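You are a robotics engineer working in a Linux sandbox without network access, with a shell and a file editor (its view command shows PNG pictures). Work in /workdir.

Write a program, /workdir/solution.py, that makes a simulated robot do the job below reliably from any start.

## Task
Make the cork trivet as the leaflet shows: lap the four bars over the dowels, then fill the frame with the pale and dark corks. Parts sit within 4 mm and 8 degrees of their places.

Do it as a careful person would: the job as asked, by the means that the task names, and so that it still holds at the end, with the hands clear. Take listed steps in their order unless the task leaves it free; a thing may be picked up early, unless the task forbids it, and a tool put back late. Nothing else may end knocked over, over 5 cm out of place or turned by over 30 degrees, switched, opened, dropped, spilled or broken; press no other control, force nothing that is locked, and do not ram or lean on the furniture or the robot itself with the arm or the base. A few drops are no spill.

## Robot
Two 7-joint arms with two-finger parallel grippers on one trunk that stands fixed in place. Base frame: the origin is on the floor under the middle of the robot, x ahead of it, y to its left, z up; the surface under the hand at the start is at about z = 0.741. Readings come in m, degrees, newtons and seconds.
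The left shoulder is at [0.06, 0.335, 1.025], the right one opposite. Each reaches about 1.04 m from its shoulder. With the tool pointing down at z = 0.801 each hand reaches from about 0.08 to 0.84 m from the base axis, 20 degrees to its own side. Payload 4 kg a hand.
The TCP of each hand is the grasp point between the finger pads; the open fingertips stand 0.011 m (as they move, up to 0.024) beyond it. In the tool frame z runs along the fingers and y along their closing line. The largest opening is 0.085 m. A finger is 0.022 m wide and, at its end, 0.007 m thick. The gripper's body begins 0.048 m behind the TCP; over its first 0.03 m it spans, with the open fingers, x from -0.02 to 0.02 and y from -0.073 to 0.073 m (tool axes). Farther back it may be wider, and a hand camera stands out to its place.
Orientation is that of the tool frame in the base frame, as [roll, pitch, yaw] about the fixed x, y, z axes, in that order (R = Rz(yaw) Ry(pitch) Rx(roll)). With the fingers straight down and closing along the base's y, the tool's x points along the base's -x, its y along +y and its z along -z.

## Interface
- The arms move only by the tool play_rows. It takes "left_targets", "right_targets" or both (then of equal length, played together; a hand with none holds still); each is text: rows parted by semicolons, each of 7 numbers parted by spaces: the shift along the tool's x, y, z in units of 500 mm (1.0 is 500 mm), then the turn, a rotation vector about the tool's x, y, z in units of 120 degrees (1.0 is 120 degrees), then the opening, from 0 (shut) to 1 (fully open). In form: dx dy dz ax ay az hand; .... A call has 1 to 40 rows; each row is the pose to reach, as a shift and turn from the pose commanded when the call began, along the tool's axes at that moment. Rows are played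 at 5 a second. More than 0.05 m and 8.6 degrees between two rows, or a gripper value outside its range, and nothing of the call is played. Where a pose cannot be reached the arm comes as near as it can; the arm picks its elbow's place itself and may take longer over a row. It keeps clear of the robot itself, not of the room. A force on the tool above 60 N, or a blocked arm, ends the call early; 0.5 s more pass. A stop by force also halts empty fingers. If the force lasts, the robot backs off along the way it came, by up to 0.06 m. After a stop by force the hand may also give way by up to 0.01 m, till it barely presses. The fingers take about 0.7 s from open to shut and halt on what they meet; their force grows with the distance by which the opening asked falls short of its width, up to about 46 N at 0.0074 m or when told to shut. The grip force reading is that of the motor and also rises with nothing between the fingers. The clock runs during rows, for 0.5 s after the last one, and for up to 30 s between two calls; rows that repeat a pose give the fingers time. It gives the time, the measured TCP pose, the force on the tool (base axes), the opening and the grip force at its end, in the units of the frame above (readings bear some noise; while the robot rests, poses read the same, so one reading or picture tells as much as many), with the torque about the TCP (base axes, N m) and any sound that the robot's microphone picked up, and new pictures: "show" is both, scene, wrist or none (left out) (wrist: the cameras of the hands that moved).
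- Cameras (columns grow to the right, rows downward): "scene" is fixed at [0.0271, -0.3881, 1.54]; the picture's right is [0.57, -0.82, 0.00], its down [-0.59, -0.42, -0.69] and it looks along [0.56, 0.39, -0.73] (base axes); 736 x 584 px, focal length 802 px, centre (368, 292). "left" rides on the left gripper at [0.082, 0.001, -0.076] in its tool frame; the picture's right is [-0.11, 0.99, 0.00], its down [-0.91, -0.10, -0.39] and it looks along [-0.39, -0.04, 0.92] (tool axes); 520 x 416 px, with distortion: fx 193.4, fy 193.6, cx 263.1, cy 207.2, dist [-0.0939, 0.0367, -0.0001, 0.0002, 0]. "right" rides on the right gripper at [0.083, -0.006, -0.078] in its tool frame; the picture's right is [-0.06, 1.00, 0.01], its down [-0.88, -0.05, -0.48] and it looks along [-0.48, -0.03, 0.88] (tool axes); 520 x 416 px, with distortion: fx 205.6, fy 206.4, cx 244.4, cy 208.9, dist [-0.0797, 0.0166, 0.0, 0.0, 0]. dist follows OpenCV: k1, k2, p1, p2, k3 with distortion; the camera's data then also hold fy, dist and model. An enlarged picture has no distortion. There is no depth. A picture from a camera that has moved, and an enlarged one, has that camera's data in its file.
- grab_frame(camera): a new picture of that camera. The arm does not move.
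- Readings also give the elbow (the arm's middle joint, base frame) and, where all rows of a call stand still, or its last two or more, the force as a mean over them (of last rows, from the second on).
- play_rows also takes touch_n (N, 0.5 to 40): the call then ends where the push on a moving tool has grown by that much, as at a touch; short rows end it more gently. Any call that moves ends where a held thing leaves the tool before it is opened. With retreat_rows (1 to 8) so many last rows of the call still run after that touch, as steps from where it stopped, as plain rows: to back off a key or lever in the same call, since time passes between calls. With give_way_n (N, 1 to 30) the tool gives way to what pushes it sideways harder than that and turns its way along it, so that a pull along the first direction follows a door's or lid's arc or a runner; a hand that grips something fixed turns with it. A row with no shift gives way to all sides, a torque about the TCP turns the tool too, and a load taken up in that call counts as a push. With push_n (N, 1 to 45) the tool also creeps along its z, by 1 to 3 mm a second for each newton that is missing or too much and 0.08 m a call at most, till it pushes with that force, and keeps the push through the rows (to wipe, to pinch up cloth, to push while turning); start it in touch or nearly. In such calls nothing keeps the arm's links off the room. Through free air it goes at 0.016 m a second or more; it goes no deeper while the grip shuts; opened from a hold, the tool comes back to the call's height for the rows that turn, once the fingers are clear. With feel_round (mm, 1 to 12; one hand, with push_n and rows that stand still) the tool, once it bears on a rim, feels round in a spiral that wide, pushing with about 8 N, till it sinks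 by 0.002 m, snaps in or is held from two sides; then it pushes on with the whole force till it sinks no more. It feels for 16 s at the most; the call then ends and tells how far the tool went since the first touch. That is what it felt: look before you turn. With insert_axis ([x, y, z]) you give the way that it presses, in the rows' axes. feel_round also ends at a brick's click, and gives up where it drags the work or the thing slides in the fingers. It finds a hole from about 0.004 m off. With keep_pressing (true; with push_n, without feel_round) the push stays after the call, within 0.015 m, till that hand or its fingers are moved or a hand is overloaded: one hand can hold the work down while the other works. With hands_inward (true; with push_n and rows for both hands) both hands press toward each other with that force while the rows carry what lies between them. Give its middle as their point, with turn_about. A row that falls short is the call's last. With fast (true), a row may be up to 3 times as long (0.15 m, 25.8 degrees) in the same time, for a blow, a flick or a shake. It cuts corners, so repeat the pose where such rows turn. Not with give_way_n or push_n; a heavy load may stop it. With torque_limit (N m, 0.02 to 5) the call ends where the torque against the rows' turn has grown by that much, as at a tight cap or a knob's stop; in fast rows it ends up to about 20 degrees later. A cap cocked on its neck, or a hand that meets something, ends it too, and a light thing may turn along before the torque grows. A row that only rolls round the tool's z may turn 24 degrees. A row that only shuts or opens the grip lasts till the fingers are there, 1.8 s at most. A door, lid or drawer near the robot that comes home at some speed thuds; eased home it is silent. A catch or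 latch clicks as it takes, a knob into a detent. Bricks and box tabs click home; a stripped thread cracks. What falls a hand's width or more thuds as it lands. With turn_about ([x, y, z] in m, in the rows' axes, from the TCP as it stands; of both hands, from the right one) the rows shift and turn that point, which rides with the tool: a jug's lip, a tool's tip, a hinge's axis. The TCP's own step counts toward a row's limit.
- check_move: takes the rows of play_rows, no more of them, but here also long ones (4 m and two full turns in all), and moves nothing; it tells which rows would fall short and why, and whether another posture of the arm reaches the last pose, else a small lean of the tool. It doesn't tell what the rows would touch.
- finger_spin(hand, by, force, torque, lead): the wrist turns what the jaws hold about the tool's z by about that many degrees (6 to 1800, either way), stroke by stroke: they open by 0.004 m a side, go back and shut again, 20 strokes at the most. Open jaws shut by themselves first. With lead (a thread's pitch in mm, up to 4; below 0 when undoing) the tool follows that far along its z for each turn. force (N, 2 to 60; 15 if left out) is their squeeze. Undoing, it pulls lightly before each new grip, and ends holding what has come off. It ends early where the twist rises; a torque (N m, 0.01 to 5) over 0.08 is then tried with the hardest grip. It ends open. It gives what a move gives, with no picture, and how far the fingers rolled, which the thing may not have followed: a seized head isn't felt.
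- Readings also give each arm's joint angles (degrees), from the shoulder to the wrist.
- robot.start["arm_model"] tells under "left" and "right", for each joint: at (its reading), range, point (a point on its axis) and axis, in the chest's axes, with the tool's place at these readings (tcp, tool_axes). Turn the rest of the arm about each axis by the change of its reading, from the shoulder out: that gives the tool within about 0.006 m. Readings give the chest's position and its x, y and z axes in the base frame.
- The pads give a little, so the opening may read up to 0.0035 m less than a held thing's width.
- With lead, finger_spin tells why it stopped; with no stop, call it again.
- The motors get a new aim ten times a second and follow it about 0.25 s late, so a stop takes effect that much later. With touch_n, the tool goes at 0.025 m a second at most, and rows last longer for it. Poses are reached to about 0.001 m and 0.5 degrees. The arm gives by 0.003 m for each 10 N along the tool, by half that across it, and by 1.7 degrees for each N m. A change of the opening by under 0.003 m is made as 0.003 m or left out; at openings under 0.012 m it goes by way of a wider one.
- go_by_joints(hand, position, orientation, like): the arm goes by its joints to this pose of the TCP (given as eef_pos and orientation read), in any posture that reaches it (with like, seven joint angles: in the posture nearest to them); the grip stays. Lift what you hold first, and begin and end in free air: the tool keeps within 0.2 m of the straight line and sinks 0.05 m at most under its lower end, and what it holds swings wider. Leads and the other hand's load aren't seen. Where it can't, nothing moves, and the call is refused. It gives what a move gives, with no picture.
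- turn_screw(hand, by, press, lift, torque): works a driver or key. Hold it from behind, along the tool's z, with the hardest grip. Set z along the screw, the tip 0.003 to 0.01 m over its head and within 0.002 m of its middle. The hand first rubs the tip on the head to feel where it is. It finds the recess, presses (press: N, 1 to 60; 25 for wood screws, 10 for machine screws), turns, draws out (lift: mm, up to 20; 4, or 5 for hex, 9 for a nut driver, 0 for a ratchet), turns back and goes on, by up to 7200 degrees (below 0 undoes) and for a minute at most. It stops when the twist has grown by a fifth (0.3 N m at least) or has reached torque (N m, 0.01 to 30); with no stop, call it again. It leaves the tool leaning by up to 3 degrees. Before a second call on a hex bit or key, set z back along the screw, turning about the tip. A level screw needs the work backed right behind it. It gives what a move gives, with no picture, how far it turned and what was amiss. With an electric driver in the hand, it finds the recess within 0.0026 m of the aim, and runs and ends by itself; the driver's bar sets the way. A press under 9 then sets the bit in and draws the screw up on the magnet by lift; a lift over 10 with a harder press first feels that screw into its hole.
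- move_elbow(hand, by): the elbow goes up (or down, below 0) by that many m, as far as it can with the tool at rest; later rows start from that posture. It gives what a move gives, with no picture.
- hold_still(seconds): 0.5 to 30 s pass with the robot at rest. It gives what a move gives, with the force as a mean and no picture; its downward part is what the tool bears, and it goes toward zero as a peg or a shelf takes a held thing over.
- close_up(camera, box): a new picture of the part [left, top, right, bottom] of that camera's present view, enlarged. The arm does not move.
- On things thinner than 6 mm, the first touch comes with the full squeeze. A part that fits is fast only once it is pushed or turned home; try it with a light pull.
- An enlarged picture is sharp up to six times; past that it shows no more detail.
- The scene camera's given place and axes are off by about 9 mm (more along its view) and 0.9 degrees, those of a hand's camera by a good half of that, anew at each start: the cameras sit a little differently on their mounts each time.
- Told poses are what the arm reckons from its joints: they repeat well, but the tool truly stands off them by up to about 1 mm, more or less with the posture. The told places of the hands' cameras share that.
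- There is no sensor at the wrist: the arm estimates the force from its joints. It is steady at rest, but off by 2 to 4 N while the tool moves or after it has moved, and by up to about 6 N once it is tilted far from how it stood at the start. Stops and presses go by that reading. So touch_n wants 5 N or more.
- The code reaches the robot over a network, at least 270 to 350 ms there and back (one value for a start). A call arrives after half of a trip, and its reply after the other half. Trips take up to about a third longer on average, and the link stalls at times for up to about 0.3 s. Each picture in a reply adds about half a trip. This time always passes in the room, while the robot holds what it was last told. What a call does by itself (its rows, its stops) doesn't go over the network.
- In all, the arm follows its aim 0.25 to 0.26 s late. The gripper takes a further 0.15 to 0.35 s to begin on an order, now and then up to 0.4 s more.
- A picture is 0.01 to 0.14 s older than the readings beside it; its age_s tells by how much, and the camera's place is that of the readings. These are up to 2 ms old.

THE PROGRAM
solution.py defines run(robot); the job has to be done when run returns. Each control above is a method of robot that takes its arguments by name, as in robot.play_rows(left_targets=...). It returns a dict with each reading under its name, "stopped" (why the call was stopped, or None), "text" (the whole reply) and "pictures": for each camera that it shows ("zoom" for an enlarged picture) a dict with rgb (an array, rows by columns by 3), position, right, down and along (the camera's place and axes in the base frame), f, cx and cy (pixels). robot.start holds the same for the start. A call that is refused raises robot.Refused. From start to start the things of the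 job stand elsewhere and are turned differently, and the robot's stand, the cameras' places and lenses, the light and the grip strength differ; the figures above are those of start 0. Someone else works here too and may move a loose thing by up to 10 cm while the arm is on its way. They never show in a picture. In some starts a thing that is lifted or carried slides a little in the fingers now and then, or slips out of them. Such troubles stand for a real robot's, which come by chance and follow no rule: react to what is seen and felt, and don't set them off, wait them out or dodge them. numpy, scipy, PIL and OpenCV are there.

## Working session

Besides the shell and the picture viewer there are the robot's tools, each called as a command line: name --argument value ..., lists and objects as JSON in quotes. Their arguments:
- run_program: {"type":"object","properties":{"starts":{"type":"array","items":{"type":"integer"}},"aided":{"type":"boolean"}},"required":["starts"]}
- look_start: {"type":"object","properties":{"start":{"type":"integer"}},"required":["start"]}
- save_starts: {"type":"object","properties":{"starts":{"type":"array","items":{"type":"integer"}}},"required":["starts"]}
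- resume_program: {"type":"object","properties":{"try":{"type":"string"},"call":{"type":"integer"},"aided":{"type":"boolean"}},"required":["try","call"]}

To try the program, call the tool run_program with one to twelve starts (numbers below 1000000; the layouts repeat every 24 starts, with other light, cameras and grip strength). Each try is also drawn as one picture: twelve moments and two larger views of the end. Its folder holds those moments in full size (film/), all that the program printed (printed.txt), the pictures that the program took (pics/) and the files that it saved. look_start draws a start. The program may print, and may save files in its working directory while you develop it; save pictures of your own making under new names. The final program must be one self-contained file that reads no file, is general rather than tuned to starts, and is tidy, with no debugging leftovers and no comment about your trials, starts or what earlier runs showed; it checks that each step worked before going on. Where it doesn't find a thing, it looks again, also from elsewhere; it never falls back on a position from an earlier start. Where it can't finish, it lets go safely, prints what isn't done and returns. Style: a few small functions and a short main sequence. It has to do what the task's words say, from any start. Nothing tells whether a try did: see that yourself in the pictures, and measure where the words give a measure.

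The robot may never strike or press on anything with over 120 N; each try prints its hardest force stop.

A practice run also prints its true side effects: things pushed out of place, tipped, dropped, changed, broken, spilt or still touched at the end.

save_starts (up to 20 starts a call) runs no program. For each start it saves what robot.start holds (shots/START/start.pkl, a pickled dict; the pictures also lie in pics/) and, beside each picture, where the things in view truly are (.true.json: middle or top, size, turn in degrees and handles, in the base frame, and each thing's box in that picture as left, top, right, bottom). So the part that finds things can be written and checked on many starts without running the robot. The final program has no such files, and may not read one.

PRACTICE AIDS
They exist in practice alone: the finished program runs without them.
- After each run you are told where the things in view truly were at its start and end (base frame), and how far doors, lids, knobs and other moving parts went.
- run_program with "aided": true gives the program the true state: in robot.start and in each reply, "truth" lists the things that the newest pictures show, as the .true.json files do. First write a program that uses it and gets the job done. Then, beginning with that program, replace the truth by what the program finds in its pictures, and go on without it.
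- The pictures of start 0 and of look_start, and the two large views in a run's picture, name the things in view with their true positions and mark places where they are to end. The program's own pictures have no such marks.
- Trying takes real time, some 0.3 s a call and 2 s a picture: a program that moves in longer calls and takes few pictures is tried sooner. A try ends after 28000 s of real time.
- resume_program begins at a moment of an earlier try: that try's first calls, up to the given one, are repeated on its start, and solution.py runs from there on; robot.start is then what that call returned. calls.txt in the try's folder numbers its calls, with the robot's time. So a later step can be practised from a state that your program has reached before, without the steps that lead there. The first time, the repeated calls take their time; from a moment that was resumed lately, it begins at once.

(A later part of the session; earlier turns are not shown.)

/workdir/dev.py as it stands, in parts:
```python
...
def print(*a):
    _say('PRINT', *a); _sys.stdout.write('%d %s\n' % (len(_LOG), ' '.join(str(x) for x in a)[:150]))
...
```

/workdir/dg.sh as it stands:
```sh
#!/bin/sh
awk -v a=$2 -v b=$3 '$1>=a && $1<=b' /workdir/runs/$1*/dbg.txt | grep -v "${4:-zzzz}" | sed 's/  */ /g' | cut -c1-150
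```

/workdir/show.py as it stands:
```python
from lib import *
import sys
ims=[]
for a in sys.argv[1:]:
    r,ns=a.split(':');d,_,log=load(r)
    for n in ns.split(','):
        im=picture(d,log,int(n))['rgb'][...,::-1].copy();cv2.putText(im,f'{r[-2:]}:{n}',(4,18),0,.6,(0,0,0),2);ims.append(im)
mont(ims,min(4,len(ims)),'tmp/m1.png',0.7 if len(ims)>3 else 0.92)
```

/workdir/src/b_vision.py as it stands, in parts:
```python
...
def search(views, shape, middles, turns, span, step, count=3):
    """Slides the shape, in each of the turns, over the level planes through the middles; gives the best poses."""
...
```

run_program --starts '[168,169,170,171,172,197,174,175,176,177,178,179]' --aided false

```text
start 168: the program ran to its end; ended at 861 s after 371 calls; force stops 0; side effects: none; picture: runs/028_start168/film.png
truly, at the start (base frame, m): trivet base middle [0.614, -0.06, 0.759], turned -101.0 degrees; teal frame bar middle [0.571, 0.13, 0.756], turned -116.0 degrees; teal frame bar middle [0.734, 0.118, 0.756], turned 76.0 degrees; red frame bar middle [0.626, 0.133, 0.756], turned 67.0 degrees; red frame bar middle [0.688, 0.123, 0.756], turned -114.0 degrees; pale cork middle [0.505, -0.172, 0.759], turned -101.0 degrees; pale cork middle [0.488, -0.259, 0.759], turned 79.0 degrees; dark cork middle [0.675, -0.204, 0.759], turned 79.0 degrees; dark cork middle [0.602, -0.281, 0.759], turned 79.0 degrees; pale cork middle [0.618, -0.194, 0.759], turned -101.0 degrees; pale cork middle [0.658, -0.292, 0.759], turned 79.0 degrees; dark cork middle [0.562, -0.183, 0.759], turned -101.0 degrees; dark cork middle [0.545, -0.27, 0.759], turned 79.0 degrees; project board middle [0.614, -0.06, 0.745], turned -101.0 degrees; towel middle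 [0.616, -0.485, 0.766], its own corners [[0.508, -0.473, 0.746], [0.591, -0.532, 0.746], [0.748, -0.457, 0.76], [0.646, -0.524, 0.799]], 18% lying open; green poster colour jar middle [0.714, 0.266, 0.763], turned -76.0 degrees
truly, at the end (base frame, m): trivet base middle [0.616, -0.061, 0.759], turned -99.0 degrees; teal frame bar middle [0.554, -0.051, 0.762], turned -99.0 degrees; teal frame bar middle [0.679, -0.071, 0.762], turned 81.0 degrees; red frame bar middle [0.606, -0.123, 0.762], turned -9.0 degrees; red frame bar middle [0.626, 0.002, 0.762], turned 171.0 degrees; pale cork middle [0.58, -0.028, 0.765], turned -99.0 degrees; pale cork middle [0.625, -0.091, 0.765], turned 81.0 degrees; dark cork middle [0.646, -0.052, 0.765], turned -9.0 degrees; dark cork middle [0.652, -0.023, 0.765], turned -9.0 degrees; pale cork middle [0.654, -0.094, 0.765], turned -99.0 degrees; pale cork middle [0.607, -0.032, 0.765], turned 81.0 degrees; dark cork middle [0.586, -0.071, 0.765], turned 170.0 degrees; dark cork middle [0.582, -0.098, 0.765], turned -9.0 degrees; paint caddy middle [0.608, 0.394, 0.753], turned -91.0 degrees; towel middle [0.616, -0.485, 0.766], its own corners [[0.508, -0.473, 0.746], [0.591, -0.532, 0.746], [0.748, -0.457, 0.76], [0.646, -0.524, 0.799]], 18% lying open; steel tray middle [0.591, -0.507, 0.751], turned -98.0 degrees
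371 The trivet is complete.

start 169: the program ran to its end; ended at 893 s after 364 calls; force stops 0; side effects: none; picture: runs/028_start169/film.png
truly, at the start (base frame, m): trivet base middle [0.635, 0.057, 0.752], turned -91.0 degrees; teal frame bar middle [0.535, 0.232, 0.749], turned 99.0 degrees; teal frame bar middle [0.737, 0.203, 0.749], turned 81.0 degrees; red frame bar middle [0.579, 0.224, 0.749], turned 110.0 degrees; red frame bar middle [0.671, 0.239, 0.749], turned 108.0 degrees; pale cork middle [0.536, -0.058, 0.752], turned -91.0 degrees; pale cork middle [0.597, -0.14, 0.752], turned -91.0 degrees; dark cork middle [0.726, -0.063, 0.752], turned -91.0 degrees; dark cork middle [0.662, -0.156, 0.752], turned 86.0 degrees; pale cork middle [0.663, -0.062, 0.752], turned -91.0 degrees; pale cork middle [0.724, -0.144, 0.752], turned -91.0 degrees; dark cork middle [0.599, -0.06, 0.752], turned -91.0 degrees; dark cork middle [0.537, -0.126, 0.752], turned 81.0 degrees; project board middle [0.635, 0.057, 0.74], turned -91.0 degrees; green poster colour jar middle [0.694, 0.358, 0.758], turned -59.0 degrees; paint caddy middle [0.511, 0.465, 0.748], turned -137.0 degrees
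truly, at the end (base frame, m): trivet base middle [0.635, 0.057, 0.752], turned -91.0 degrees; teal frame bar middle [0.693, 0.057, 0.755], turned 89.0 degrees; teal frame bar middle [0.578, 0.057, 0.755], turned 89.0 degrees; red frame bar middle [0.636, 0.115, 0.755], turned -1.0 degrees; red frame bar middle [0.635, 0.0, 0.755], turned 0.0 degrees; pale cork middle [0.624, 0.082, 0.758], turned -91.0 degrees; pale cork middle [0.648, 0.032, 0.758], turned -91.0 degrees; dark cork middle [0.609, 0.044, 0.758], turned 179.0 degrees; dark cork middle [0.661, 0.095, 0.757], turned -1.0 degrees; pale cork middle [0.597, 0.083, 0.758], turned -91.0 degrees; pale cork middle [0.674, 0.032, 0.758], turned -91.0 degrees; dark cork middle [0.61, 0.018, 0.758], turned 180.0 degrees; dark cork middle [0.661, 0.07, 0.757], turned -1.0 degrees; paint caddy middle [0.511, 0.465, 0.748], turned -137.0 degrees; black poster colour jar middle [0.642, 0.45, 0.758], turned -106.0 degrees; steel tray middle [0.651, -0.41, 0.745], turned -90.0 degrees
94 the red part is not where I saw it
364 The trivet is complete.

start 170: the program ran to its end; ended at 801 s after 347 calls; force stops 0; side effects: none; picture: runs/028_start170/film.png
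truly, at the start (base frame, m): trivet base middle [0.629, 0.05, 0.749], turned -89.0 degrees; teal frame bar middle [0.534, 0.232, 0.746], turned -89.0 degrees; teal frame bar middle [0.656, 0.234, 0.746], turned -89.0 degrees; red frame bar middle [0.595, 0.233, 0.746], turned -89.0 degrees; red frame bar middle [0.713, 0.216, 0.746], turned -87.0 degrees; pale cork middle [0.541, -0.083, 0.749], turned 91.0 degrees; pale cork middle [0.723, -0.079, 0.749], turned -90.0 degrees; dark cork middle [0.604, -0.171, 0.749], turned -89.0 degrees; dark cork middle [0.726, -0.168, 0.749], turned -89.0 degrees; pale cork middle [0.665, -0.169, 0.749], turned 91.0 degrees; pale cork middle [0.663, -0.08, 0.749], turned -89.0 degrees; dark cork middle [0.602, -0.081, 0.749], turned 91.0 degrees; dark cork middle [0.543, -0.172, 0.749], turned 91.0 degrees
truly, at the end (base frame, m): trivet base middle [0.631, 0.05, 0.749], turned -89.0 degrees; teal frame bar middle [0.693, 0.051, 0.752], turned -89.0 degrees; teal frame bar middle [0.568, 0.048, 0.752], turned -89.0 degrees; red frame bar middle [0.629, 0.112, 0.752], turned -179.0 degrees; red frame bar middle [0.632, -0.012, 0.752], turned -179.0 degrees; pale cork middle [0.59, 0.076, 0.755], turned 91.0 degrees; pale cork middle [0.644, 0.023, 0.755], turned -89.0 degrees; dark cork middle [0.658, 0.064, 0.755], turned -180.0 degrees; dark cork middle [0.604, 0.007, 0.755], turned -179.0 degrees; pale cork middle [0.616, 0.076, 0.755], turned 91.0 degrees; pale cork middle [0.673, 0.023, 0.755], turned -89.0 degrees; dark cork middle [0.603, 0.036, 0.755], turned 1.0 degrees; dark cork middle [0.658, 0.092, 0.755], turned 2.0 degrees; paint caddy middle [0.537, 0.522, 0.745], turned -84.0 degrees; green poster colour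 jar middle [0.66, 0.385, 0.756], turned -104.0 degrees; purple poster colour jar middle [0.652, 0.457, 0.756], turned -112.0 degrees
347 The trivet is complete.

start 171: the program ran to its end; ended at 1009 s after 398 calls; force stops 0; side effects: none; picture: runs/028_start171/film.png
truly, at the start (base frame, m): trivet base middle [0.707, 0.029, 0.767], turned -108.0 degrees; teal frame bar middle [0.688, 0.227, 0.764], turned -97.0 degrees; teal frame bar middle [0.791, 0.191, 0.764], turned -108.0 degrees; red frame bar middle [0.748, 0.211, 0.764], turned 72.0 degrees; red frame bar middle [0.841, 0.179, 0.764], turned 70.0 degrees; pale cork middle [0.584, -0.066, 0.767], turned -108.0 degrees; pale cork middle [0.669, -0.186, 0.767], turned 72.0 degrees; dark cork middle [0.725, -0.204, 0.767], turned -108.0 degrees; dark cork middle [0.613, -0.167, 0.767], turned 72.0 degrees; pale cork middle [0.696, -0.103, 0.767], turned -108.0 degrees; pale cork middle [0.753, -0.121, 0.767], turned -108.0 degrees; dark cork middle [0.64, -0.084, 0.767], turned -108.0 degrees; dark cork middle [0.532, -0.161, 0.767], turned 89.0 degrees; towel middle [0.644, -0.382, 0.773], its own corners [[0.53, -0.361, 0.754], [0.614, -0.421, 0.754], [0.766, -0.36, 0.761], [0.677, -0.432, 0.781]], 18% lying open; steel tray middle [0.618, -0.402, 0.759], turned -103.0 degrees; project board middle [0.707, 0.029, 0.754], turned -108.0 degrees
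truly, at the end (base frame, m): trivet base middle [0.709, 0.029, 0.767], turned -108.0 degrees; teal frame bar middle [0.768, 0.01, 0.77], turned -108.0 degrees; teal frame bar middle [0.651, 0.047, 0.77], turned -108.0 degrees; red frame bar middle [0.728, 0.087, 0.77], turned 162.0 degrees; red frame bar middle [0.691, -0.029, 0.77], turned -18.0 degrees; pale cork middle [0.714, -0.001, 0.773], turned -108.0 degrees; pale cork middle [0.679, 0.067, 0.773], turned 73.0 degrees; dark cork middle [0.74, 0.033, 0.773], turned 163.0 degrees; dark cork middle [0.748, 0.06, 0.773], turned -17.0 degrees; pale cork middle [0.739, -0.008, 0.773], turned -108.0 degrees; pale cork middle [0.704, 0.06, 0.773], turned -108.0 degrees; dark cork middle [0.671, -0.002, 0.773], turned 162.0 degrees; dark cork middle [0.68, 0.024, 0.773], turned -18.0 degrees; towel middle [0.644, -0.382, 0.773], its own corners [[0.53, -0.361, 0.754], [0.614, -0.421, 0.754], [0.766, -0.36, 0.761], [0.677, -0.432, 0.781]], 18% lying open; steel tray middle [0.618, -0.402, 0.759], turned -103.0 degrees; paint caddy middle [0.7, 0.513, 0.762], turned -105.0 degrees
398 The trivet is complete.

start 172: the program ran to its end; ended at 788 s after 347 calls; force stops 0; side effects: none; picture: runs/028_start172/film.png
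truly, at the start (base frame, m): trivet base middle [0.599, 0.078, 0.753], turned -87.0 degrees; teal frame bar middle [0.51, 0.265, 0.75], turned -108.0 degrees; teal frame bar middle [0.564, 0.277, 0.75], turned 92.0 degrees; red frame bar middle [0.604, 0.271, 0.75], turned -99.0 degrees; red frame bar middle [0.656, 0.271, 0.75], turned 79.0 degrees; pale cork middle [0.517, -0.061, 0.753], turned -87.0 degrees; pale cork middle [0.582, -0.139, 0.753], turned 87.0 degrees; dark cork middle [0.693, -0.052, 0.753], turned -87.0 degrees; dark cork middle [0.639, -0.147, 0.753], turned -87.0 degrees; pale cork middle [0.635, -0.055, 0.753], turned -87.0 degrees; pale cork middle [0.698, -0.144, 0.753], turned -87.0 degrees; dark cork middle [0.576, -0.058, 0.753], turned -87.0 degrees; dark cork middle [0.522, -0.153, 0.753], turned -87.0 degrees; project board middle [0.599, 0.078, 0.741], turned -87.0 degrees; green poster colour jar middle [0.616, 0.431, 0.76], turned -89.0 degrees; paint caddy middle [0.51, 0.51, 0.75], turned -86.0 degrees
truly, at the end (base frame, m): trivet base middle [0.6, 0.078, 0.753], turned -87.0 degrees; teal frame bar middle [0.656, 0.081, 0.756], turned -87.0 degrees; teal frame bar middle [0.544, 0.074, 0.756], turned 93.0 degrees; red frame bar middle [0.597, 0.133, 0.756], turned -177.0 degrees; red frame bar middle [0.603, 0.022, 0.756], turned 3.0 degrees; pale cork middle [0.639, 0.056, 0.759], turned -87.0 degrees; pale cork middle [0.614, 0.053, 0.759], turned 92.0 degrees; dark cork middle [0.622, 0.115, 0.759], turned -177.0 degrees; dark cork middle [0.575, 0.063, 0.759], turned -177.0 degrees; pale cork middle [0.587, 0.101, 0.759], turned -87.0 degrees; pale cork middle [0.561, 0.1, 0.759], turned -87.0 degrees; dark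 cork middle [0.624, 0.09, 0.759], turned -177.0 degrees; dark cork middle [0.577, 0.039, 0.759], turned -177.0 degrees; paint caddy middle [0.51, 0.51, 0.75], turned -86.0 degrees; green poster colour jar middle [0.616, 0.431, 0.76], turned -89.0 degrees; black poster colour jar middle [0.592, 0.535, 0.76], turned -61.0 degrees
347 The trivet is complete.

start 197: the program ran to its end; ended at 873 s after 371 calls; force stops 0; side effects: none; picture: runs/028_start197/film.png
truly, at the start (base frame, m): trivet base middle [0.635, -0.058, 0.75], turned -103.0 degrees; teal frame bar middle [0.569, 0.139, 0.747], turned 55.0 degrees; teal frame bar middle [0.705, 0.106, 0.747], turned -103.0 degrees; red frame bar middle [0.642, 0.12, 0.747], turned -103.0 degrees; red frame bar middle [0.765, 0.109, 0.747], turned 69.0 degrees; pale cork middle [0.511, -0.159, 0.75], turned -103.0 degrees; pale cork middle [0.556, -0.256, 0.75], turned -103.0 degrees; dark cork middle [0.701, -0.201, 0.75], turned -103.0 degrees; dark cork middle [0.619, -0.27, 0.75], turned -103.0 degrees; pale cork middle [0.638, -0.187, 0.75], turned -103.0 degrees; pale cork middle [0.686, -0.276, 0.75], turned 80.0 degrees; dark cork middle [0.575, -0.173, 0.75], turned -103.0 degrees; dark cork middle [0.493, -0.242, 0.75], turned -103.0 degrees; project board middle [0.635, -0.058, 0.738], turned -103.0 degrees; green poster colour jar middle [0.712, 0.266, 0.757], turned -60.0 degrees
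truly, at the end (base frame, m): trivet base middle [0.636, -0.059, 0.75], turned -102.0 degrees; teal frame bar middle [0.692, -0.07, 0.753], turned 78.0 degrees; teal frame bar middle [0.581, -0.048, 0.753], turned -102.0 degrees; red frame bar middle [0.648, -0.003, 0.753], turned 168.0 degrees; red frame bar middle [0.625, -0.114, 0.753], turned -12.0 degrees; pale cork middle [0.604, -0.027, 0.756], turned -102.0 degrees; pale cork middle [0.669, -0.091, 0.756], turned -102.0 degrees; dark cork middle [0.605, -0.09, 0.756], turned 168.0 degrees; dark cork middle [0.663, -0.051, 0.756], turned 169.0 degrees; pale cork middle [0.628, -0.032, 0.756], turned -102.0 degrees; pale cork middle [0.644, -0.086, 0.756], turned 78.0 degrees; dark cork middle [0.61, -0.065, 0.756], turned 168.0 degrees; dark cork middle [0.668, -0.026, 0.756], turned 168.0 degrees; paint caddy middle [0.585, 0.42, 0.747], turned -55.0 degrees; towel middle [0.622, -0.475, 0.759], its own corners [[0.503, -0.459, 0.738], [0.597, -0.508, 0.738], [0.742, -0.426, 0.742], [0.638, -0.434, 0.784]], 18% lying open; steel tray middle [0.588, -0.49, 0.743], turned -98.0 degrees
208 the right arm stopped in row 5 (right hand): the held thing left the tool; the commanded pose is now the measured one
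371 The trivet is complete.

start 174: the program ran to its end; ended at 835 s after 364 calls; force stops 0; side effects: none; picture: runs/028_start174/film.png
truly, at the start (base frame, m): trivet base middle [0.586, 0.082, 0.754], turned -97.0 degrees; teal frame bar middle [0.504, 0.288, 0.75], turned 90.0 degrees; teal frame bar middle [0.645, 0.269, 0.75], turned -105.0 degrees; red frame bar middle [0.565, 0.268, 0.75], turned 78.0 degrees; red frame bar middle [0.707, 0.23, 0.75], turned -80.0 degrees; pale cork middle [0.477, -0.034, 0.754], turned -97.0 degrees; pale cork middle [0.528, -0.127, 0.754], turned -97.0 degrees; dark cork middle [0.661, -0.056, 0.754], turned -97.0 degrees; dark cork middle [0.59, -0.135, 0.754], turned 79.0 degrees; pale cork middle [0.6, -0.049, 0.754], turned -97.0 degrees; pale cork middle [0.651, -0.142, 0.754], turned -97.0 degrees; dark cork middle [0.538, -0.041, 0.754], turned -97.0 degrees; dark cork middle [0.466, -0.12, 0.754], turned -97.0 degrees; project board middle [0.586, 0.082, 0.74], turned -97.0 degrees; green poster colour jar middle [0.635, 0.396, 0.758], turned -111.0 degrees; purple poster colour jar middle [0.658, 0.486, 0.758], turned -84.0 degrees
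truly, at the end (base frame, m): trivet base middle [0.587, 0.08, 0.754], turned -97.0 degrees; teal frame bar middle [0.65, 0.072, 0.757], turned 83.0 degrees; teal frame bar middle [0.524, 0.087, 0.757], turned -97.0 degrees; red frame bar middle [0.58, 0.017, 0.757], turned -7.0 degrees; red frame bar middle [0.595, 0.142, 0.757], turned 173.0 degrees; pale cork middle [0.576, 0.109, 0.76], turned -97.0 degrees; pale cork middle [0.626, 0.047, 0.76], turned -97.0 degrees; dark cork middle [0.555, 0.04, 0.76], turned 173.0 degrees; dark cork middle [0.616, 0.089, 0.76], turned -7.0 degrees; pale cork middle [0.548, 0.112, 0.76], turned -96.0 degrees; pale cork middle [0.598, 0.05, 0.76], turned -97.0 degrees; dark cork middle [0.557, 0.068, 0.76], turned 173.0 degrees; dark cork middle [0.62, 0.118, 0.76], turned 174.0 degrees; paint caddy middle [0.465, 0.537, 0.748], turned -46.0 degrees; green poster colour jar middle [0.635, 0.396, 0.758], turned -111.0 degrees; towel middle [0.66, -0.349, 0.763], its own corners [[0.531, -0.359, 0.741], [0.637, -0.396, 0.741], [0.768, -0.297, 0.741], [0.704, -0.375, 0.793]], 18% lying open
121 the red part is not where I saw it
364 The trivet is complete.

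start 175: the program ran to its end; ended at 822 s after 350 calls; force stops 0; side effects: none; picture: runs/028_start175/film.png
truly, at the start (base frame, m): trivet base middle [0.676, 0.021, 0.751], turned -103.0 degrees; teal frame bar middle [0.616, 0.215, 0.748], turned 66.0 degrees; teal frame bar middle [0.74, 0.185, 0.748], turned 79.0 degrees; red frame bar middle [0.688, 0.202, 0.748], turned -120.0 degrees; red frame bar middle [0.804, 0.136, 0.748], turned -124.0 degrees; pale cork middle [0.562, -0.076, 0.751], turned -103.0 degrees; pale cork middle [0.603, -0.168, 0.751], turned -103.0 degrees; dark cork middle [0.736, -0.115, 0.751], turned -103.0 degrees; dark cork middle [0.66, -0.181, 0.751], turned -103.0 degrees; pale cork middle [0.678, -0.102, 0.751], turned -103.0 degrees; pale cork middle [0.717, -0.201, 0.751], turned 74.0 degrees; dark cork middle [0.62, -0.089, 0.751], turned -103.0 degrees; dark cork middle [0.545, -0.155, 0.751], turned -103.0 degrees
truly, at the end (base frame, m): trivet base middle [0.678, 0.019, 0.751], turned -103.0 degrees; teal frame bar middle [0.732, 0.007, 0.754], turned 77.0 degrees; teal frame bar middle [0.623, 0.031, 0.754], turned 77.0 degrees; red frame bar middle [0.69, 0.073, 0.754], turned 167.0 degrees; red frame bar middle [0.666, -0.036, 0.754], turned 167.0 degrees; pale cork middle [0.685, -0.008, 0.756], turned -103.0 degrees; pale cork middle [0.671, 0.045, 0.756], turned -103.0 degrees; dark cork middle [0.704, 0.024, 0.756], turned 167.0 degrees; dark cork middle [0.71, 0.048, 0.756], turned 167.0 degrees; pale cork middle [0.646, 0.051, 0.756], turned -103.0 degrees; pale cork middle [0.709, -0.014, 0.756], turned 77.0 degrees; dark cork middle [0.65, 0.012, 0.757], turned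 167.0 degrees; dark cork middle [0.646, -0.013, 0.756], turned 167.0 degrees; towel middle [0.644, -0.411, 0.758], its own corners [[0.527, -0.384, 0.739], [0.609, -0.446, 0.739], [0.776, -0.395, 0.745], [0.682, -0.456, 0.763]], 19% lying open; steel tray middle [0.614, -0.427, 0.744], turned -103.0 degrees; paint caddy middle [0.686, 0.441, 0.748], turned -109.0 degrees
350 The trivet is complete.

start 176: the program ran to its end; ended at 873 s after 364 calls; force stops 0; side effects: none; picture: runs/028_start176/film.png
truly, at the start (base frame, m): trivet base middle [0.609, 0.053, 0.756], turned -96.0 degrees; teal frame bar middle [0.536, 0.25, 0.753], turned 69.0 degrees; teal frame bar middle [0.648, 0.239, 0.753], turned -94.0 degrees; red frame bar middle [0.596, 0.239, 0.753], turned -97.0 degrees; red frame bar middle [0.723, 0.197, 0.753], turned -83.0 degrees; pale cork middle [0.499, -0.059, 0.756], turned -96.0 degrees; pale cork middle [0.554, -0.148, 0.756], turned -96.0 degrees; dark cork middle [0.691, -0.079, 0.756], turned -96.0 degrees; dark cork middle [0.619, -0.155, 0.756], turned -96.0 degrees; pale cork middle [0.627, -0.072, 0.756], turned -96.0 degrees; pale cork middle [0.683, -0.161, 0.756], turned -96.0 degrees; dark cork middle [0.563, -0.065, 0.756], turned -96.0 degrees; dark cork middle [0.49, -0.141, 0.756], turned -96.0 degrees; project board middle [0.609, 0.053, 0.743], turned -96.0 degrees
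truly, at the end (base frame, m): trivet base middle [0.609, 0.052, 0.756], turned -96.0 degrees; teal frame bar middle [0.667, 0.045, 0.759], turned 84.0 degrees; teal frame bar middle [0.551, 0.057, 0.759], turned -96.0 degrees; red frame bar middle [0.615, 0.11, 0.759], turned 174.0 degrees; red frame bar middle [0.603, -0.007, 0.759], turned 174.0 degrees; pale cork middle [0.599, 0.078, 0.762], turned -96.0 degrees; pale cork middle [0.618, 0.024, 0.761], turned -96.0 degrees; dark cork middle [0.58, 0.015, 0.762], turned 174.0 degrees; dark cork middle [0.639, 0.087, 0.761], turned 174.0 degrees; pale cork middle [0.573, 0.081, 0.762], turned -95.0 degrees; pale cork middle [0.646, 0.022, 0.761], turned -96.0 degrees; dark cork middle [0.582, 0.041, 0.762], turned 174.0 degrees; dark cork middle [0.636, 0.062, 0.761], turned 174.0 degrees; paint caddy middle [0.532, 0.492, 0.752], turned -86.0 degrees; black poster colour jar middle [0.634, 0.475, 0.763], turned -79.0 degrees; green poster colour jar middle [0.659, 0.38, 0.763], turned -74.0 degrees
121 the red part is not where I saw it
364 The trivet is complete.

start 177: the program ran to its end; ended at 822 s after 347 calls; force stops 0; side effects: none; picture: runs/028_start177/film.png
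truly, at the start (base frame, m): trivet base middle [0.62, -0.028, 0.75], turned -86.0 degrees; teal frame bar middle [0.5, 0.15, 0.747], turned -83.0 degrees; teal frame bar middle [0.639, 0.131, 0.747], turned -103.0 degrees; red frame bar middle [0.588, 0.135, 0.747], turned 78.0 degrees; red frame bar middle [0.703, 0.132, 0.747], turned 88.0 degrees; pale cork middle [0.542, -0.157, 0.75], turned -86.0 degrees; pale cork middle [0.664, -0.231, 0.75], turned -86.0 degrees; dark cork middle [0.715, -0.133, 0.75], turned -83.0 degrees; dark cork middle [0.606, -0.236, 0.75], turned -86.0 degrees; pale cork middle [0.657, -0.148, 0.75], turned -86.0 degrees; pale cork middle [0.723, -0.227, 0.75], turned -87.0 degrees; dark cork middle [0.6, -0.153, 0.75], turned -86.0 degrees; dark cork middle [0.549, -0.24, 0.75], turned -88.0 degrees; green poster colour jar middle [0.63, 0.308, 0.756], turned -132.0 degrees; project board middle [0.62, -0.028, 0.738], turned -86.0 degrees
truly, at the end (base frame, m): trivet base middle [0.621, -0.029, 0.75], turned -86.0 degrees; teal frame bar middle [0.677, -0.026, 0.753], turned -86.0 degrees; teal frame bar middle [0.566, -0.034, 0.753], turned -86.0 degrees; red frame bar middle [0.618, 0.026, 0.753], turned 4.0 degrees; red frame bar middle [0.625, -0.085, 0.753], turned 4.0 degrees; pale cork middle [0.636, -0.053, 0.756], turned -86.0 degrees; pale cork middle [0.582, -0.008, 0.756], turned -86.0 degrees; dark cork middle [0.645, -0.016, 0.756], turned -176.0 degrees; dark cork middle [0.598, -0.042, 0.756], turned -176.0 degrees; pale cork middle [0.661, -0.05, 0.756], turned -86.0 degrees; pale cork middle [0.608, -0.005, 0.756], turned -86.0 degrees; dark cork middle [0.644, 0.008, 0.756], turned -176.0 degrees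; dark cork middle [0.6, -0.068, 0.756], turned -176.0 degrees; paint caddy middle [0.546, 0.418, 0.746], turned -111.0 degrees; towel middle [0.62, -0.462, 0.759], its own corners [[0.5, -0.461, 0.739], [0.592, -0.511, 0.739], [0.748, -0.426, 0.764], [0.637, -0.497, 0.78]], 19% lying open; steel tray middle [0.593, -0.487, 0.744], turned -96.0 degrees
347 The trivet is complete.

start 178: the program ran to its end; ended at 805 s after 347 calls; force stops 0; side effects: none; picture: runs/028_start178/film.png
truly, at the start (base frame, m): trivet base middle [0.611, -0.007, 0.752], turned -82.0 degrees; teal frame bar middle [0.502, 0.147, 0.749], turned -82.0 degrees; teal frame bar middle [0.616, 0.163, 0.749], turned -82.0 degrees; red frame bar middle [0.559, 0.155, 0.749], turned -82.0 degrees; red frame bar middle [0.673, 0.171, 0.749], turned -82.0 degrees; pale cork middle [0.542, -0.137, 0.752], turned -82.0 degrees; pale cork middle [0.668, -0.202, 0.752], turned -82.0 degrees; dark cork middle [0.611, -0.222, 0.752], turned -87.0 degrees; dark cork middle [0.599, -0.129, 0.752], turned -82.0 degrees; pale cork middle [0.725, -0.194, 0.752], turned -82.0 degrees; pale cork middle [0.553, -0.218, 0.752], turned 98.0 degrees; dark cork middle [0.713, -0.113, 0.752], turned -82.0 degrees; dark cork middle [0.656, -0.121, 0.752], turned -83.0 degrees; towel middle [0.681, -0.4, 0.761], its own corners [[0.553, -0.406, 0.74], [0.658, -0.441, 0.74], [0.803, -0.353, 0.736], [0.74, -0.424, 0.767]], 19% lying open; steel tray middle [0.65, -0.423, 0.745], turned -90.0 degrees; project board middle [0.611, -0.007, 0.739], turned -82.0 degrees
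truly, at the end (base frame, m): trivet base middle [0.612, -0.007, 0.752], turned -81.0 degrees; teal frame bar middle [0.672, 0.001, 0.755], turned -81.0 degrees; teal frame bar middle [0.552, -0.017, 0.755], turned -81.0 degrees; red frame bar middle [0.603, 0.052, 0.755], turned -171.0 degrees; red frame bar middle [0.622, -0.067, 0.755], turned -171.0 degrees; pale cork middle [0.657, -0.027, 0.758], turned -81.0 degrees; pale cork middle [0.596, 0.017, 0.758], turned -81.0 degrees; dark cork middle [0.636, 0.01, 0.758], turned -172.0 degrees; dark cork middle [0.592, -0.052, 0.758], turned -171.0 degrees; pale cork middle [0.569, 0.012, 0.758], turned -81.0 degrees; pale cork middle [0.63, -0.032, 0.758], turned 99.0 degrees; dark cork middle [0.633, 0.035, 0.758], turned -171.0 degrees; dark cork middle [0.588, -0.025, 0.758], turned -171.0 degrees; paint caddy middle [0.539, 0.42, 0.747], turned -94.0 degrees; purple poster colour jar middle [0.64, 0.389, 0.758], turned -95.0 degrees; green poster colour jar middle [0.647, 0.329, 0.758], turned -81.0 degrees
347 The trivet is complete.

start 179: the program ran to its end; ended at 843 s after 357 calls; force stops 0; side effects: none; picture: runs/028_start179/film.png
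truly, at the start (base frame, m): trivet base middle [0.626, 0.128, 0.752], turned -78.0 degrees; teal frame bar middle [0.49, 0.317, 0.749], turned -102.0 degrees; teal frame bar middle [0.608, 0.332, 0.749], turned -83.0 degrees; red frame bar middle [0.564, 0.321, 0.749], turned 88.0 degrees; red frame bar middle [0.693, 0.319, 0.749], turned 89.0 degrees; pale cork middle [0.565, -0.021, 0.752], turned -78.0 degrees; pale cork middle [0.643, -0.097, 0.752], turned 102.0 degrees; dark cork middle [0.742, 0.016, 0.752], turned -78.0 degrees; dark cork middle [0.701, -0.085, 0.752], turned 102.0 degrees; pale cork middle [0.683, 0.003, 0.752], turned -78.0 degrees; pale cork middle [0.76, -0.073, 0.752], turned 102.0 degrees; dark cork middle [0.624, -0.009, 0.752], turned -78.0 degrees; dark cork middle [0.58, -0.098, 0.752], turned 105.0 degrees; green poster colour jar middle [0.57, 0.461, 0.757], turned -96.0 degrees; towel middle [0.726, -0.285, 0.76], its own corners [[0.609, -0.311, 0.74], [0.714, -0.335, 0.74], [0.834, -0.21, 0.741], [0.781, -0.314, 0.768]], 19% lying open; steel tray middle [0.708, -0.315, 0.745], turned -81.0 degrees
truly, at the end (base frame, m): trivet base middle [0.628, 0.127, 0.752], turned -78.0 degrees; teal frame bar middle [0.688, 0.139, 0.755], turned -78.0 degrees; teal frame bar middle [0.568, 0.114, 0.755], turned -78.0 degrees; red frame bar middle [0.641, 0.067, 0.755], turned 12.0 degrees; red frame bar middle [0.615, 0.186, 0.755], turned 12.0 degrees; pale cork middle [0.648, 0.104, 0.758], turned -78.0 degrees; pale cork middle [0.674, 0.109, 0.758], turned 102.0 degrees; dark cork middle [0.605, 0.107, 0.759], turned -168.0 degrees; dark cork middle [0.61, 0.081, 0.758], turned 12.0 degrees; pale cork middle [0.584,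 0.144, 0.758], turned -79.0 degrees; pale cork middle [0.609, 0.151, 0.758], turned 102.0 degrees; dark cork middle [0.651, 0.146, 0.758], turned -168.0 degrees; dark cork middle [0.645, 0.172, 0.758], turned -168.0 degrees; green poster colour jar middle [0.57, 0.461, 0.757], turned -96.0 degrees; paint caddy middle [0.422, 0.542, 0.747], turned -77.0 degrees; black poster colour jar middle [0.558, 0.532, 0.757], turned -93.0 degrees
357 The trivet is complete.
```

```bash
cd /workdir; ls runs/028_start171/film | head -20; for s in 168 171 175 179; do echo == $s; grep -h "choose <" runs/028_start$s/dbg.txt | awk '{printf "%s:%s:%s:%s ", $1,$4,$5,$6}'; echo; grep -h "lower <insert>" runs/028_start$s/dbg.txt | awk '{printf "%s ", $5}'; echo; done
```

```text
00_0s.png
01_24s.png
02_55s.png
03_123s.png
04_162s.png
05_226s.png
06_299s.png
07_391s.png
08_495s.png
09_687s.png
10_851s.png
11_1009s.png
== 168
35:teal:insert:left 86:teal:insert:left 113:red:insert:left 140:red:insert:left 168:pale:insert:right 194:pale:insert:right 220:pale:insert:right 246:pale:insert:right 272:dark:insert:right 298:dark:insert:right 324:dark:insert:right 350:dark:insert:right 
9.4 7.8 10.1 4.4 1.2 3.7 3.6 0.3 -0.2 0.4 -0.3 0.2 0.3 -0.1 0.4 
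== 171
35:teal:insert:right 64:teal:set_aside:left 82:teal:insert:left 109:red:insert:left 137:red:set_aside:left 155:red:insert:left 183:pale:insert:right 209:pale:insert:right 235:pale:insert:right 261:pale:insert:right 287:dark:insert:right 313:dark:insert:right 339:dark:insert:right 377:dark:insert:right 
2.4 2.9 3.1 3.4 0.4 0.4 -0.2 -0.3 0.5 -0.2 -0.5 0.3 
== 175
35:teal:insert:right 64:teal:insert:left 91:red:insert:left 118:red:insert:right 147:pale:insert:right 173:pale:insert:right 199:pale:insert:right 225:pale:insert:right 251:dark:insert:right 277:dark:insert:right 303:dark:insert:right 329:dark:insert:right 
2.3 3.4 3.4 3.0 -0.5 -0.2 0.1 0.5 -0.5 -0.2 -0.1 -0.4 
== 179
35:teal:insert:left 62:teal:insert:left 89:red:insert:left 116:red:insert:left 152:pale:insert:right 178:pale:insert:right 204:pale:insert:right 230:pale:insert:right 256:dark:insert:left 284:dark:insert:right 310:dark:insert:right 336:dark:insert:right 
3.7 6.8 2.9 10.9 2.8 0.3 0.1 -0.2 0.8 0.1 0.1 0.6 0.6 
```

View /workdir/runs/028_start171/film.png

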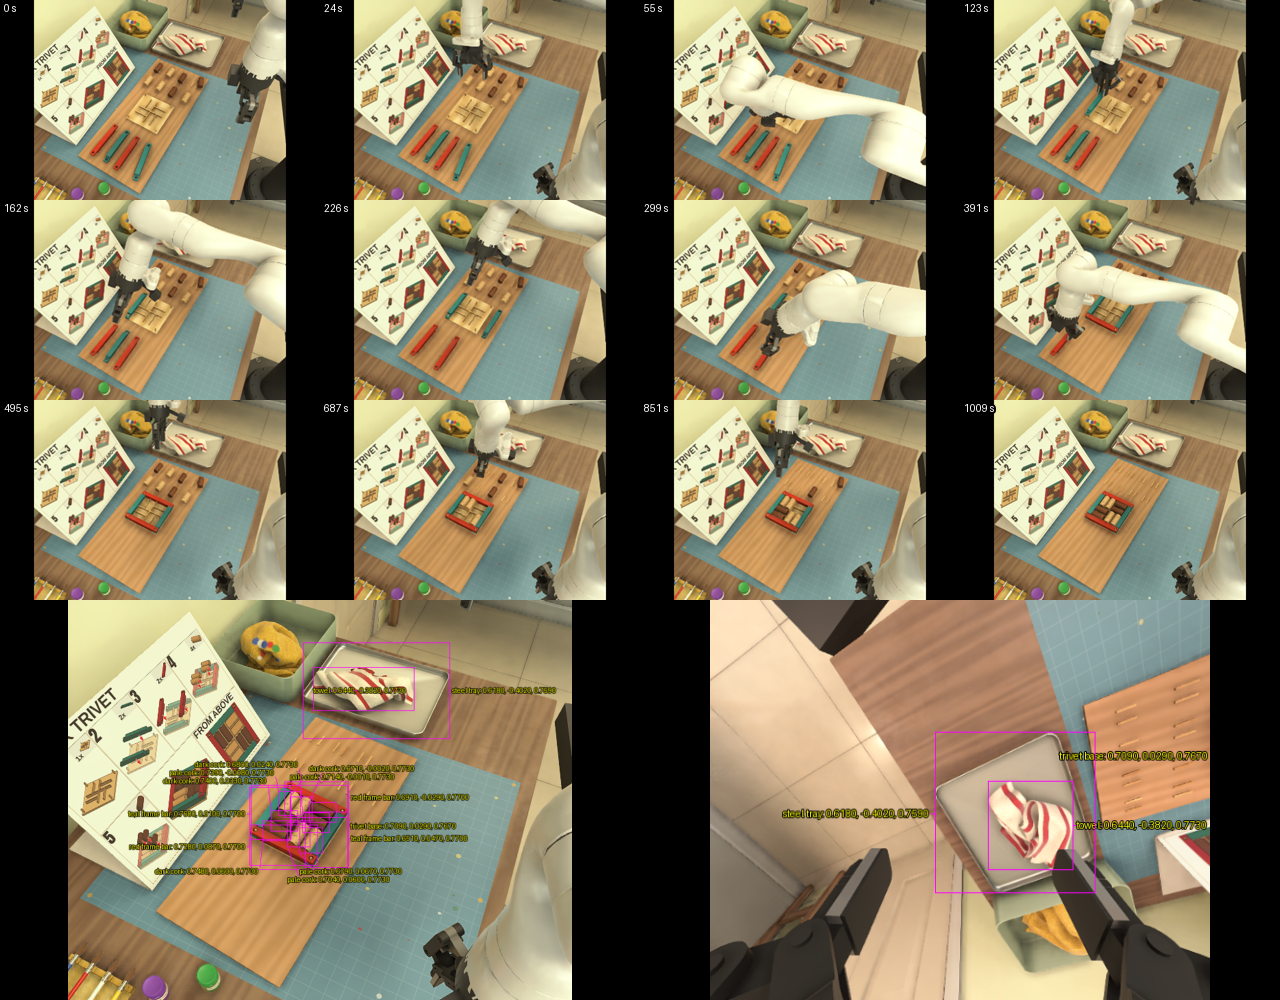

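```bash
cd /workdir && export OMP_NUM_THREADS=1; grep calib runs/028_start168/dbg.txt runs/028_start179/dbg.txt -h | sed 's/  */ /g'; ./dg.sh 028_start168 35 80 | grep -v "pin <" | grep -v "d\[-\?0. -\?0. -\?0. 0. 0. -\?0.\]\|d\[ 0. -\?0. -\?0. 0. 0. -\?0.\]"; echo; ./dg.sh 028_start179 62 146 | grep -v "pin <\|fit <locate" ; python show.py 028_start168:45,47,53,55,61,63,69,71
```

```text
 15 calibrate <measure_base> mount [ 0.3 0.4 -0.6 0. -0.3 0.5] base [614.5 -59.4 752.5 0. 0. -11.3] L 141.7 sup 0.85
 29 calibrate <measure_base> mount [-1. 5.1 -7.9 0.1 -0.4 -0.1] base [613.6 -59.9 752.8 0. 0. -10.5] L 142.0 sup 0.72
 15 calibrate <measure_base> mount [ 4.4 -2.1 -2.5 0.3 0.7 -0.3] base [625.4 127.4 746.7 0. 0. 11.9] L 136.9 sup 0.86
 29 calibrate <measure_base> mount [ 2.5 -2.5 8.7 -0.5 0.3 0. ] base [626.1 127. 746.7 0. 0. 11.7] L 137.0 sup 0.87
 35 survey <choose> teal teal red red
 35 choose <move_part> teal insert left cost 1.4 grip 0.6 at [732.2 118.7 756.1 -1. -0.5 76.3] att [-18. 3. 76.] end [-18. 4. 79.]
 37 best_fit <close_in> 0.82 d[-0.8 0.2 -0.1 0. 0. 0.1]
 38 grip <pick> ask 29.1 got 29.3
 39 lower <pick> short -0.5 err [-0.2 -0.6 -0.5] F [-2.1, -1.2, 1.1]
 40 grip <pick> ask 9.1 got 17.2
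 43 fit <locate> 0.62 d[ 0.4 -1.6 -1. 0. 0. 0.9]
 43 fit <locate> 0.61 d[ 0. 0. -0.1 0. 0. 0. ]
 43 best_fit <watch> 0.82 d[ 0.2 0.7 -3.8 -0.1 2.9 -0.1]
 45 fit <locate> 0.80 d[-2.9 0. -1.5 0. 0. 0. ]
 45 fit <locate> 0.80 d[-0.1 0. -0.1 0. 0. 0. ]
 45 best_fit <watch> 0.80 d[ 0. 0.3 -0.3 -0.1 0.8 0.1]
 46 stopped stopped in row 14 (left hand): the force on the tool changed by as much as was asked; the 
 46 lower <insert> short 9.4 err [-0.4 0.3 9.4] F [-0.5, -0.5, 0.5]
 47 fit <locate> 0.80 d[-0.4 -0.2 -1.4 0. 0. 0.5]
 47 fit <locate> 0.80 d[ 0. 0. -0.1 0. 0. 0. ]
 47 best_fit <watch> 0.85 d[-0.1 0.1 -0.2 0. -1.6 0. ]
 49 fit <locate> 0.86 d[ 0.5 0. -1.1 0. 0. 0.2]
 49 fit <locate> 0.86 d[ 0. 0. -0.1 0. 0. 0. ]
 49 best_fit <watch> 0.85 d[ 0. 0.4 -0.1 0. 0.3 -0.1]
 51 fit <locate> 0.85 d[ 0.2 -0.1 -1.3 0. 0. 0. ]
 51 fit <locate> 0.85 d[ 0. 0. -0.1 0. 0. 0. ]
 51 best_fit <watch> 0.85 d[ 0. -0.5 1.3 0.1 -0.2 0.2]
 53 fit <locate> 0.81 d[-0.4 0.1 -1.2 0. 0. 0. ]
 53 fit <locate> 0.82 d[ 0. 0. -0.1 0. 0. 0. ]
 53 best_fit <watch> 0.85 d[-0.1 0.3 -0.9 -0.1 -0.3 0. ]
 54 stopped stopped in row 15 (left hand): the force on the tool changed by as much as was asked; the 
 54 lower <insert> short 7.8 err [-0.1 -0.3 7.8] F [-1.1, -0.1, 2.3]
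 55 fit <locate> 0.78 d[ 0.2 0. -1.4 0. 0. 0.1]
 55 fit <locate> 0.78 d[ 0. 0. -0.1 0. 0. 0. ]
 55 best_fit <watch> 0.84 d[ 0.2 0.2 -0.1 0. -0.5 -0.1]
 57 fit <locate> 0.87 d[ 0. -0.1 -1.2 0. 0. 0.1]
 57 fit <locate> 0.87 d[ 0. 0. -0.1 0. 0. 0. ]
 57 best_fit <watch> 0.84 d[-0.1 -0.1 0.8 0. 0.6 0. ]
 59 fit <locate> 0.84 d[-0.1 0.3 -1.2 0. 0. 0. ]
 59 fit <locate> 0.85 d[ 0. 0. -0.1 0. 0. 0. ]
 59 best_fit <watch> 0.84 d[ 0.2 0. 0.1 0. -0.2 0. ]
 61 fit <locate> 0.79 d[ 0. -0.1 -1.2 0. 0. 0. ]
 61 fit <locate> 0.80 d[ 0. 0. -0.1 0. 0. 0. ]
 61 best_fit <watch> 0.82 d[ 0. 0. -0.3 0. -0.6 0. ]
 62 stopped stopped in row 15 (left hand): the force on the tool changed by as much as was asked; the 
 62 lower <insert> short 10.1 err [ 0.1 -0.5 10.1] F [-0.8, -1.8, 1.9]
 63 fit <locate> 0.78 d[-0.1 -0.1 -1.3 0. 0. 0.3]
 63 fit <locate> 0.79 d[ 0. 0. -0.1 0. 0. 0. ]
 63 best_fit <watch> 0.85 d[ 0.1 0.1 -0.1 0. 0.8 0.1]
 65 fit <locate> 0.87 d[ 0.4 0.3 -1.1 0. 0. 0. ]
 65 fit <locate> 0.87 d[ 0. 0. -0.1 0. 0. 0. ]
 65 best_fit <watch> 0.87 d[-0.1 0. 0.4 0. 0.5 0. ]
 67 fit <locate> 0.85 d[ 0.1 -0.3 -1.4 0. 0. 0. ]
 67 fit <locate> 0.85 d[ 0. 0. -0.1 0. 0. 0. ]
 67 best_fit <watch> 0.87 d[-0.3 -0.2 0.7 0. -0.1 0.1]
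 69 fit <locate> 0.81 d[-0.2 0. -1.2 0. 0. 0. ]
 69 fit <locate> 0.81 d[ 0. 0. -0.1 0. 0. 0. ]
 69 best_fit <watch> 0.83 d[ 0.3 0.3 -0.8 -0.1 0.4 -0.1]
 70 lower <insert> short 4.4 err [ 0.4 -0.2 4.4] F [-2.0, 0.8, 6.1]
 71 fit <locate> 0.79 d[ 1.7 -0.5 -1.4 0. 0. 0.2]
 71 best_fit <watch> 0.86 d[-0.3 -0.1 -0.1 0. -0.5 0. ]
 72 grip <release> ask 22.2 got 21.8
 80 fit <locate> 0.71 d[ 1.5 1.1 -0.1 0. 0. -0.2]
 80 fit <locate> 0.84 d[-0.4 0.6 -0.3 0. 0. 0.1]
 80 fit <locate> 0.79 d[-0.1 -0.4 -0.1 0. 0. 0. ]
 80 fit <locate> 0.83 d[ 0.6 -0.1 0.4 0. 0. 0.2]
 80 review <<lambda>> vacant [1, 2, 3, 4, 5, 6, 7, 8, 9, 10, 11] loose [] cpu 40

 62 survey <choose> teal red red
 62 choose <move_part> teal insert left cost 0.6 grip 0.6 at [608.1 331.7 749.7 -0.6 -0.3 96.4] att [ 0. -1. 96.] end [ 0. 0. 102.]
 64 best_fit <close_in> 0.89 d[ 0.1 -0.1 -0.2 0. 0.6 0. ]
 65 grip <pick> ask 28.5 got 28.3
 66 lower <pick> short -0.4 err [ 0.1 0.2 -0.4] F [-0.1, 0.5, 0.5]
 67 grip <pick> ask 8.5 got 16.4
 70 best_fit <watch> 0.90 d[-0.2 0. -0.2 0. -0.1 0. ]
 72 best_fit <watch> 0.91 d[-0.1 0.1 -0.2 0. 0. 0. ]
 73 stopped stopped in row 15 (left hand): the force on the tool changed by as much as was asked; the 
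 73 lower <insert> short 6.8 err [ 0.6 -0.7 6.8] F [1.1, 0.2, 1.1]
 74 best_fit <watch> 0.86 d[ 0.8 0.3 -1.6 0. -2.5 0.1]
 75 grip <release> ask 21.4 got 21.2
 83 review <<lambda>> vacant [2, 3, 4, 5, 6, 7, 8, 9, 10, 11] loose [] cpu 54
 89 survey <choose> red red
 89 choose <move_part> red insert left cost 0.6 grip 0.6 at [693.6 318.2 749.1 -1.4 -0.9 89. ] att [ 0. -1. 89.] end [ 0. 0. 12.]
 91 best_fit <close_in> 0.91 d[-0.1 -0.2 0. 0. -0.1 0. ]
 92 grip <pick> ask 28.5 got 28.3
 93 lower <pick> short 0.2 err [-0.1 -0.6 0.2] F [0.2, -0.4, 1.0]
 94 grip <pick> ask 8.5 got 16.8
 97 best_fit <watch> 0.93 d[ 0.9 0. -3.2 0. -2.4 0. ]
 99 best_fit <watch> 0.92 d[-0.1 0. -0.3 0. -0.3 0. ]
100 lower <insert> short 2.9 err [0.5 0.2 2.9] F [1.2, 0.7, 3.7]
101 best_fit <watch> 0.92 d[-0.3 0.1 -0.4 0. -0.5 0. ]
102 grip <release> ask 21.4 got 21.2
110 review <<lambda>> vacant [3, 4, 5, 6, 7, 8, 9, 10, 11] loose [] cpu 72
116 survey <choose> red
116 choose <move_part> red insert left cost 0.6 grip 0.6 at [564.7 321.1 750. -1.8 -1.4 87.8] att [ 0. -2. 88.] end [ 0. 0. 12.]
118 best_fit <close_in> 0.87 d[-0.5 -0.1 -0.2 0. 0.4 -0.1]
119 grip <pick> ask 28.5 got 27.9
120 lower <pick> short -0.0 err [ 0. 0.5 -0. ] F [1.7, -0.1, 0.2]
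121 grip <pick> ask 8.5 got 16.8
124 best_fit <watch> 0.94 d[-0.2 0. -0.5 0. -0.3 0. ]
126 best_fit <watch> 0.93 d[ 0.4 0. -0.3 0. -0.6 -0.1]
127 stopped stopped in row 14 (left hand): the force on the tool changed by as much as was asked; the 
127 lower <insert> short 10.9 err [ 1.3 -0.1 10.9] F [-0.4, 0.8, 1.5]
128 best_fit <watch> 0.92 d[-0.5 -0.1 -0.2 0. 0.2 0. ]
130 best_fit <watch> 0.93 d[ 0. -0.1 0. 0.1 0.2 0. ]
132 best_fit <watch> 0.94 d[ 0.3 0.2 -0.1 0. 0. 0. ]
134 best_fit <watch> 0.93 d[ 0.3 -0.1 0.3 0. -0.4 0. ]
135 lower <insert> short 2.8 err [ 0.8 -1.3 2.8] F [-0.1, 1.5, 4.0]
136 best_fit <watch> 0.90 d[-0.2 0.4 -0.1 0. 0.3 -0.1]
137 grip <release> ask 21.8 got 21.2
145 review <<lambda>> vacant [4, 5, 6, 7, 8, 9, 10, 11] loose [] cpu 85
```

View /workdir/tmp/m1.png

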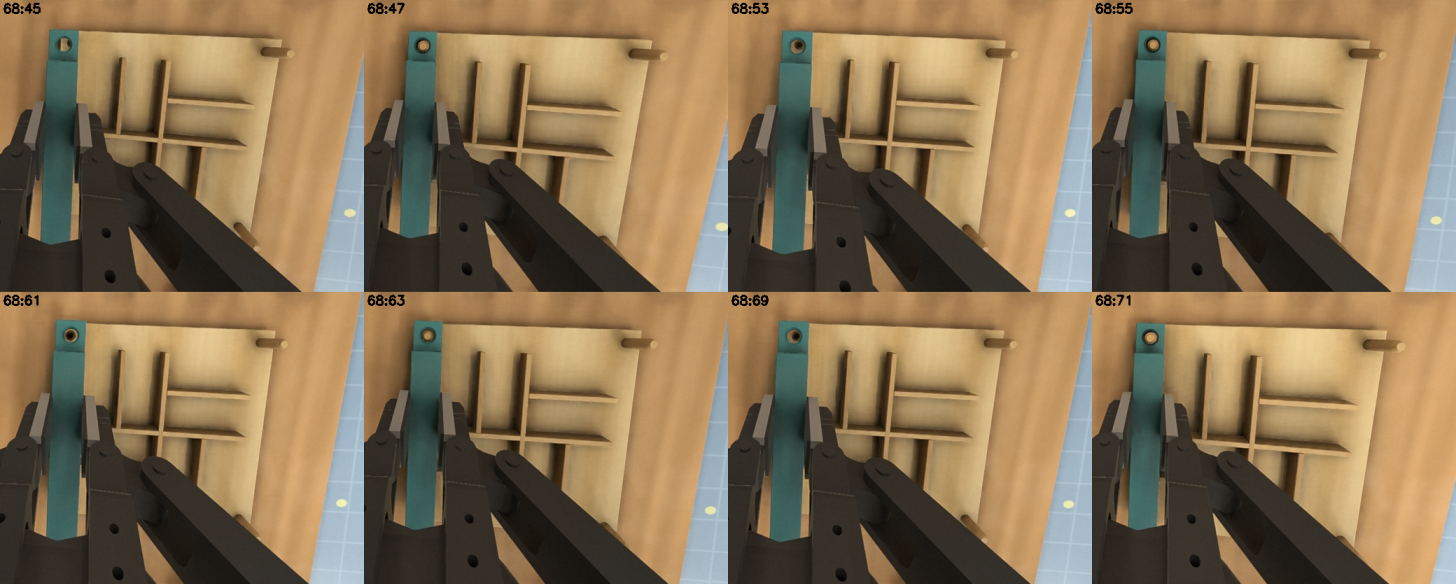

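```bash
cd /workdir && cat > t_short.py <<'E'
import glob,re,sys,collections
tot=collections.Counter();bad=[]
for d in sorted(glob.glob('runs/%s*/dbg.txt'%sys.argv[1])):
    cur=None;R=[]
    for l in open(d):
        m=re.search(r'(\d+) choose <\w+> (\w+) (\w+) (\w+).*end \[(.*)\]',l)
        if m: cur=dict(n=m.group(1),kind=m.group(2),act=m.group(3),hand=m.group(4),end=m.group(5).split(),s=[],drop=False);R.append(cur)
        if 'DROP' in l and cur: cur['drop']=True
        m=re.search(r'lower <insert> short ([-\d.]+)',l)
        if m and cur: cur['s'].append(float(m.group(1)))
    for r in R:
        if r['kind'] in('teal','red') and r['s'] and not r['drop']:
            tot[r['kind']]+=1
            if max(r['s'])>5: print(d[5:-8],r['n'],r['kind'],r['hand'],*r['end'],r['s'])
print(tot)
E
python t_short.py '02[15678]'; grep -h calibrate runs/02[1-8]*/dbg.txt | awk '{print $NF}' | sort -n | head -12 | tr '\n' ' '
```

```text
026_start151 108 red left 0. 0. -12. [10.1, 1.7]
026_start153 81 teal left 0. 0. 95. [11.3, 3.0]
027_start152 147 red left 0. 0. -4. [9.4, 2.7]
028_start168 35 teal left -18. 4. 79. [9.4, 7.8, 10.1, 4.4]
028_start177 116 red left 0. 0. 4. [5.2]
028_start179 62 teal left 0. 0. 102. [6.8]
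028_start179 116 red left 0. 0. 12. [10.9, 2.8]
Counter({'teal': 66, 'red': 65})
0.72 0.75 0.80 0.80 0.80 0.80 0.81 0.81 0.82 0.82 0.83 0.83 
```

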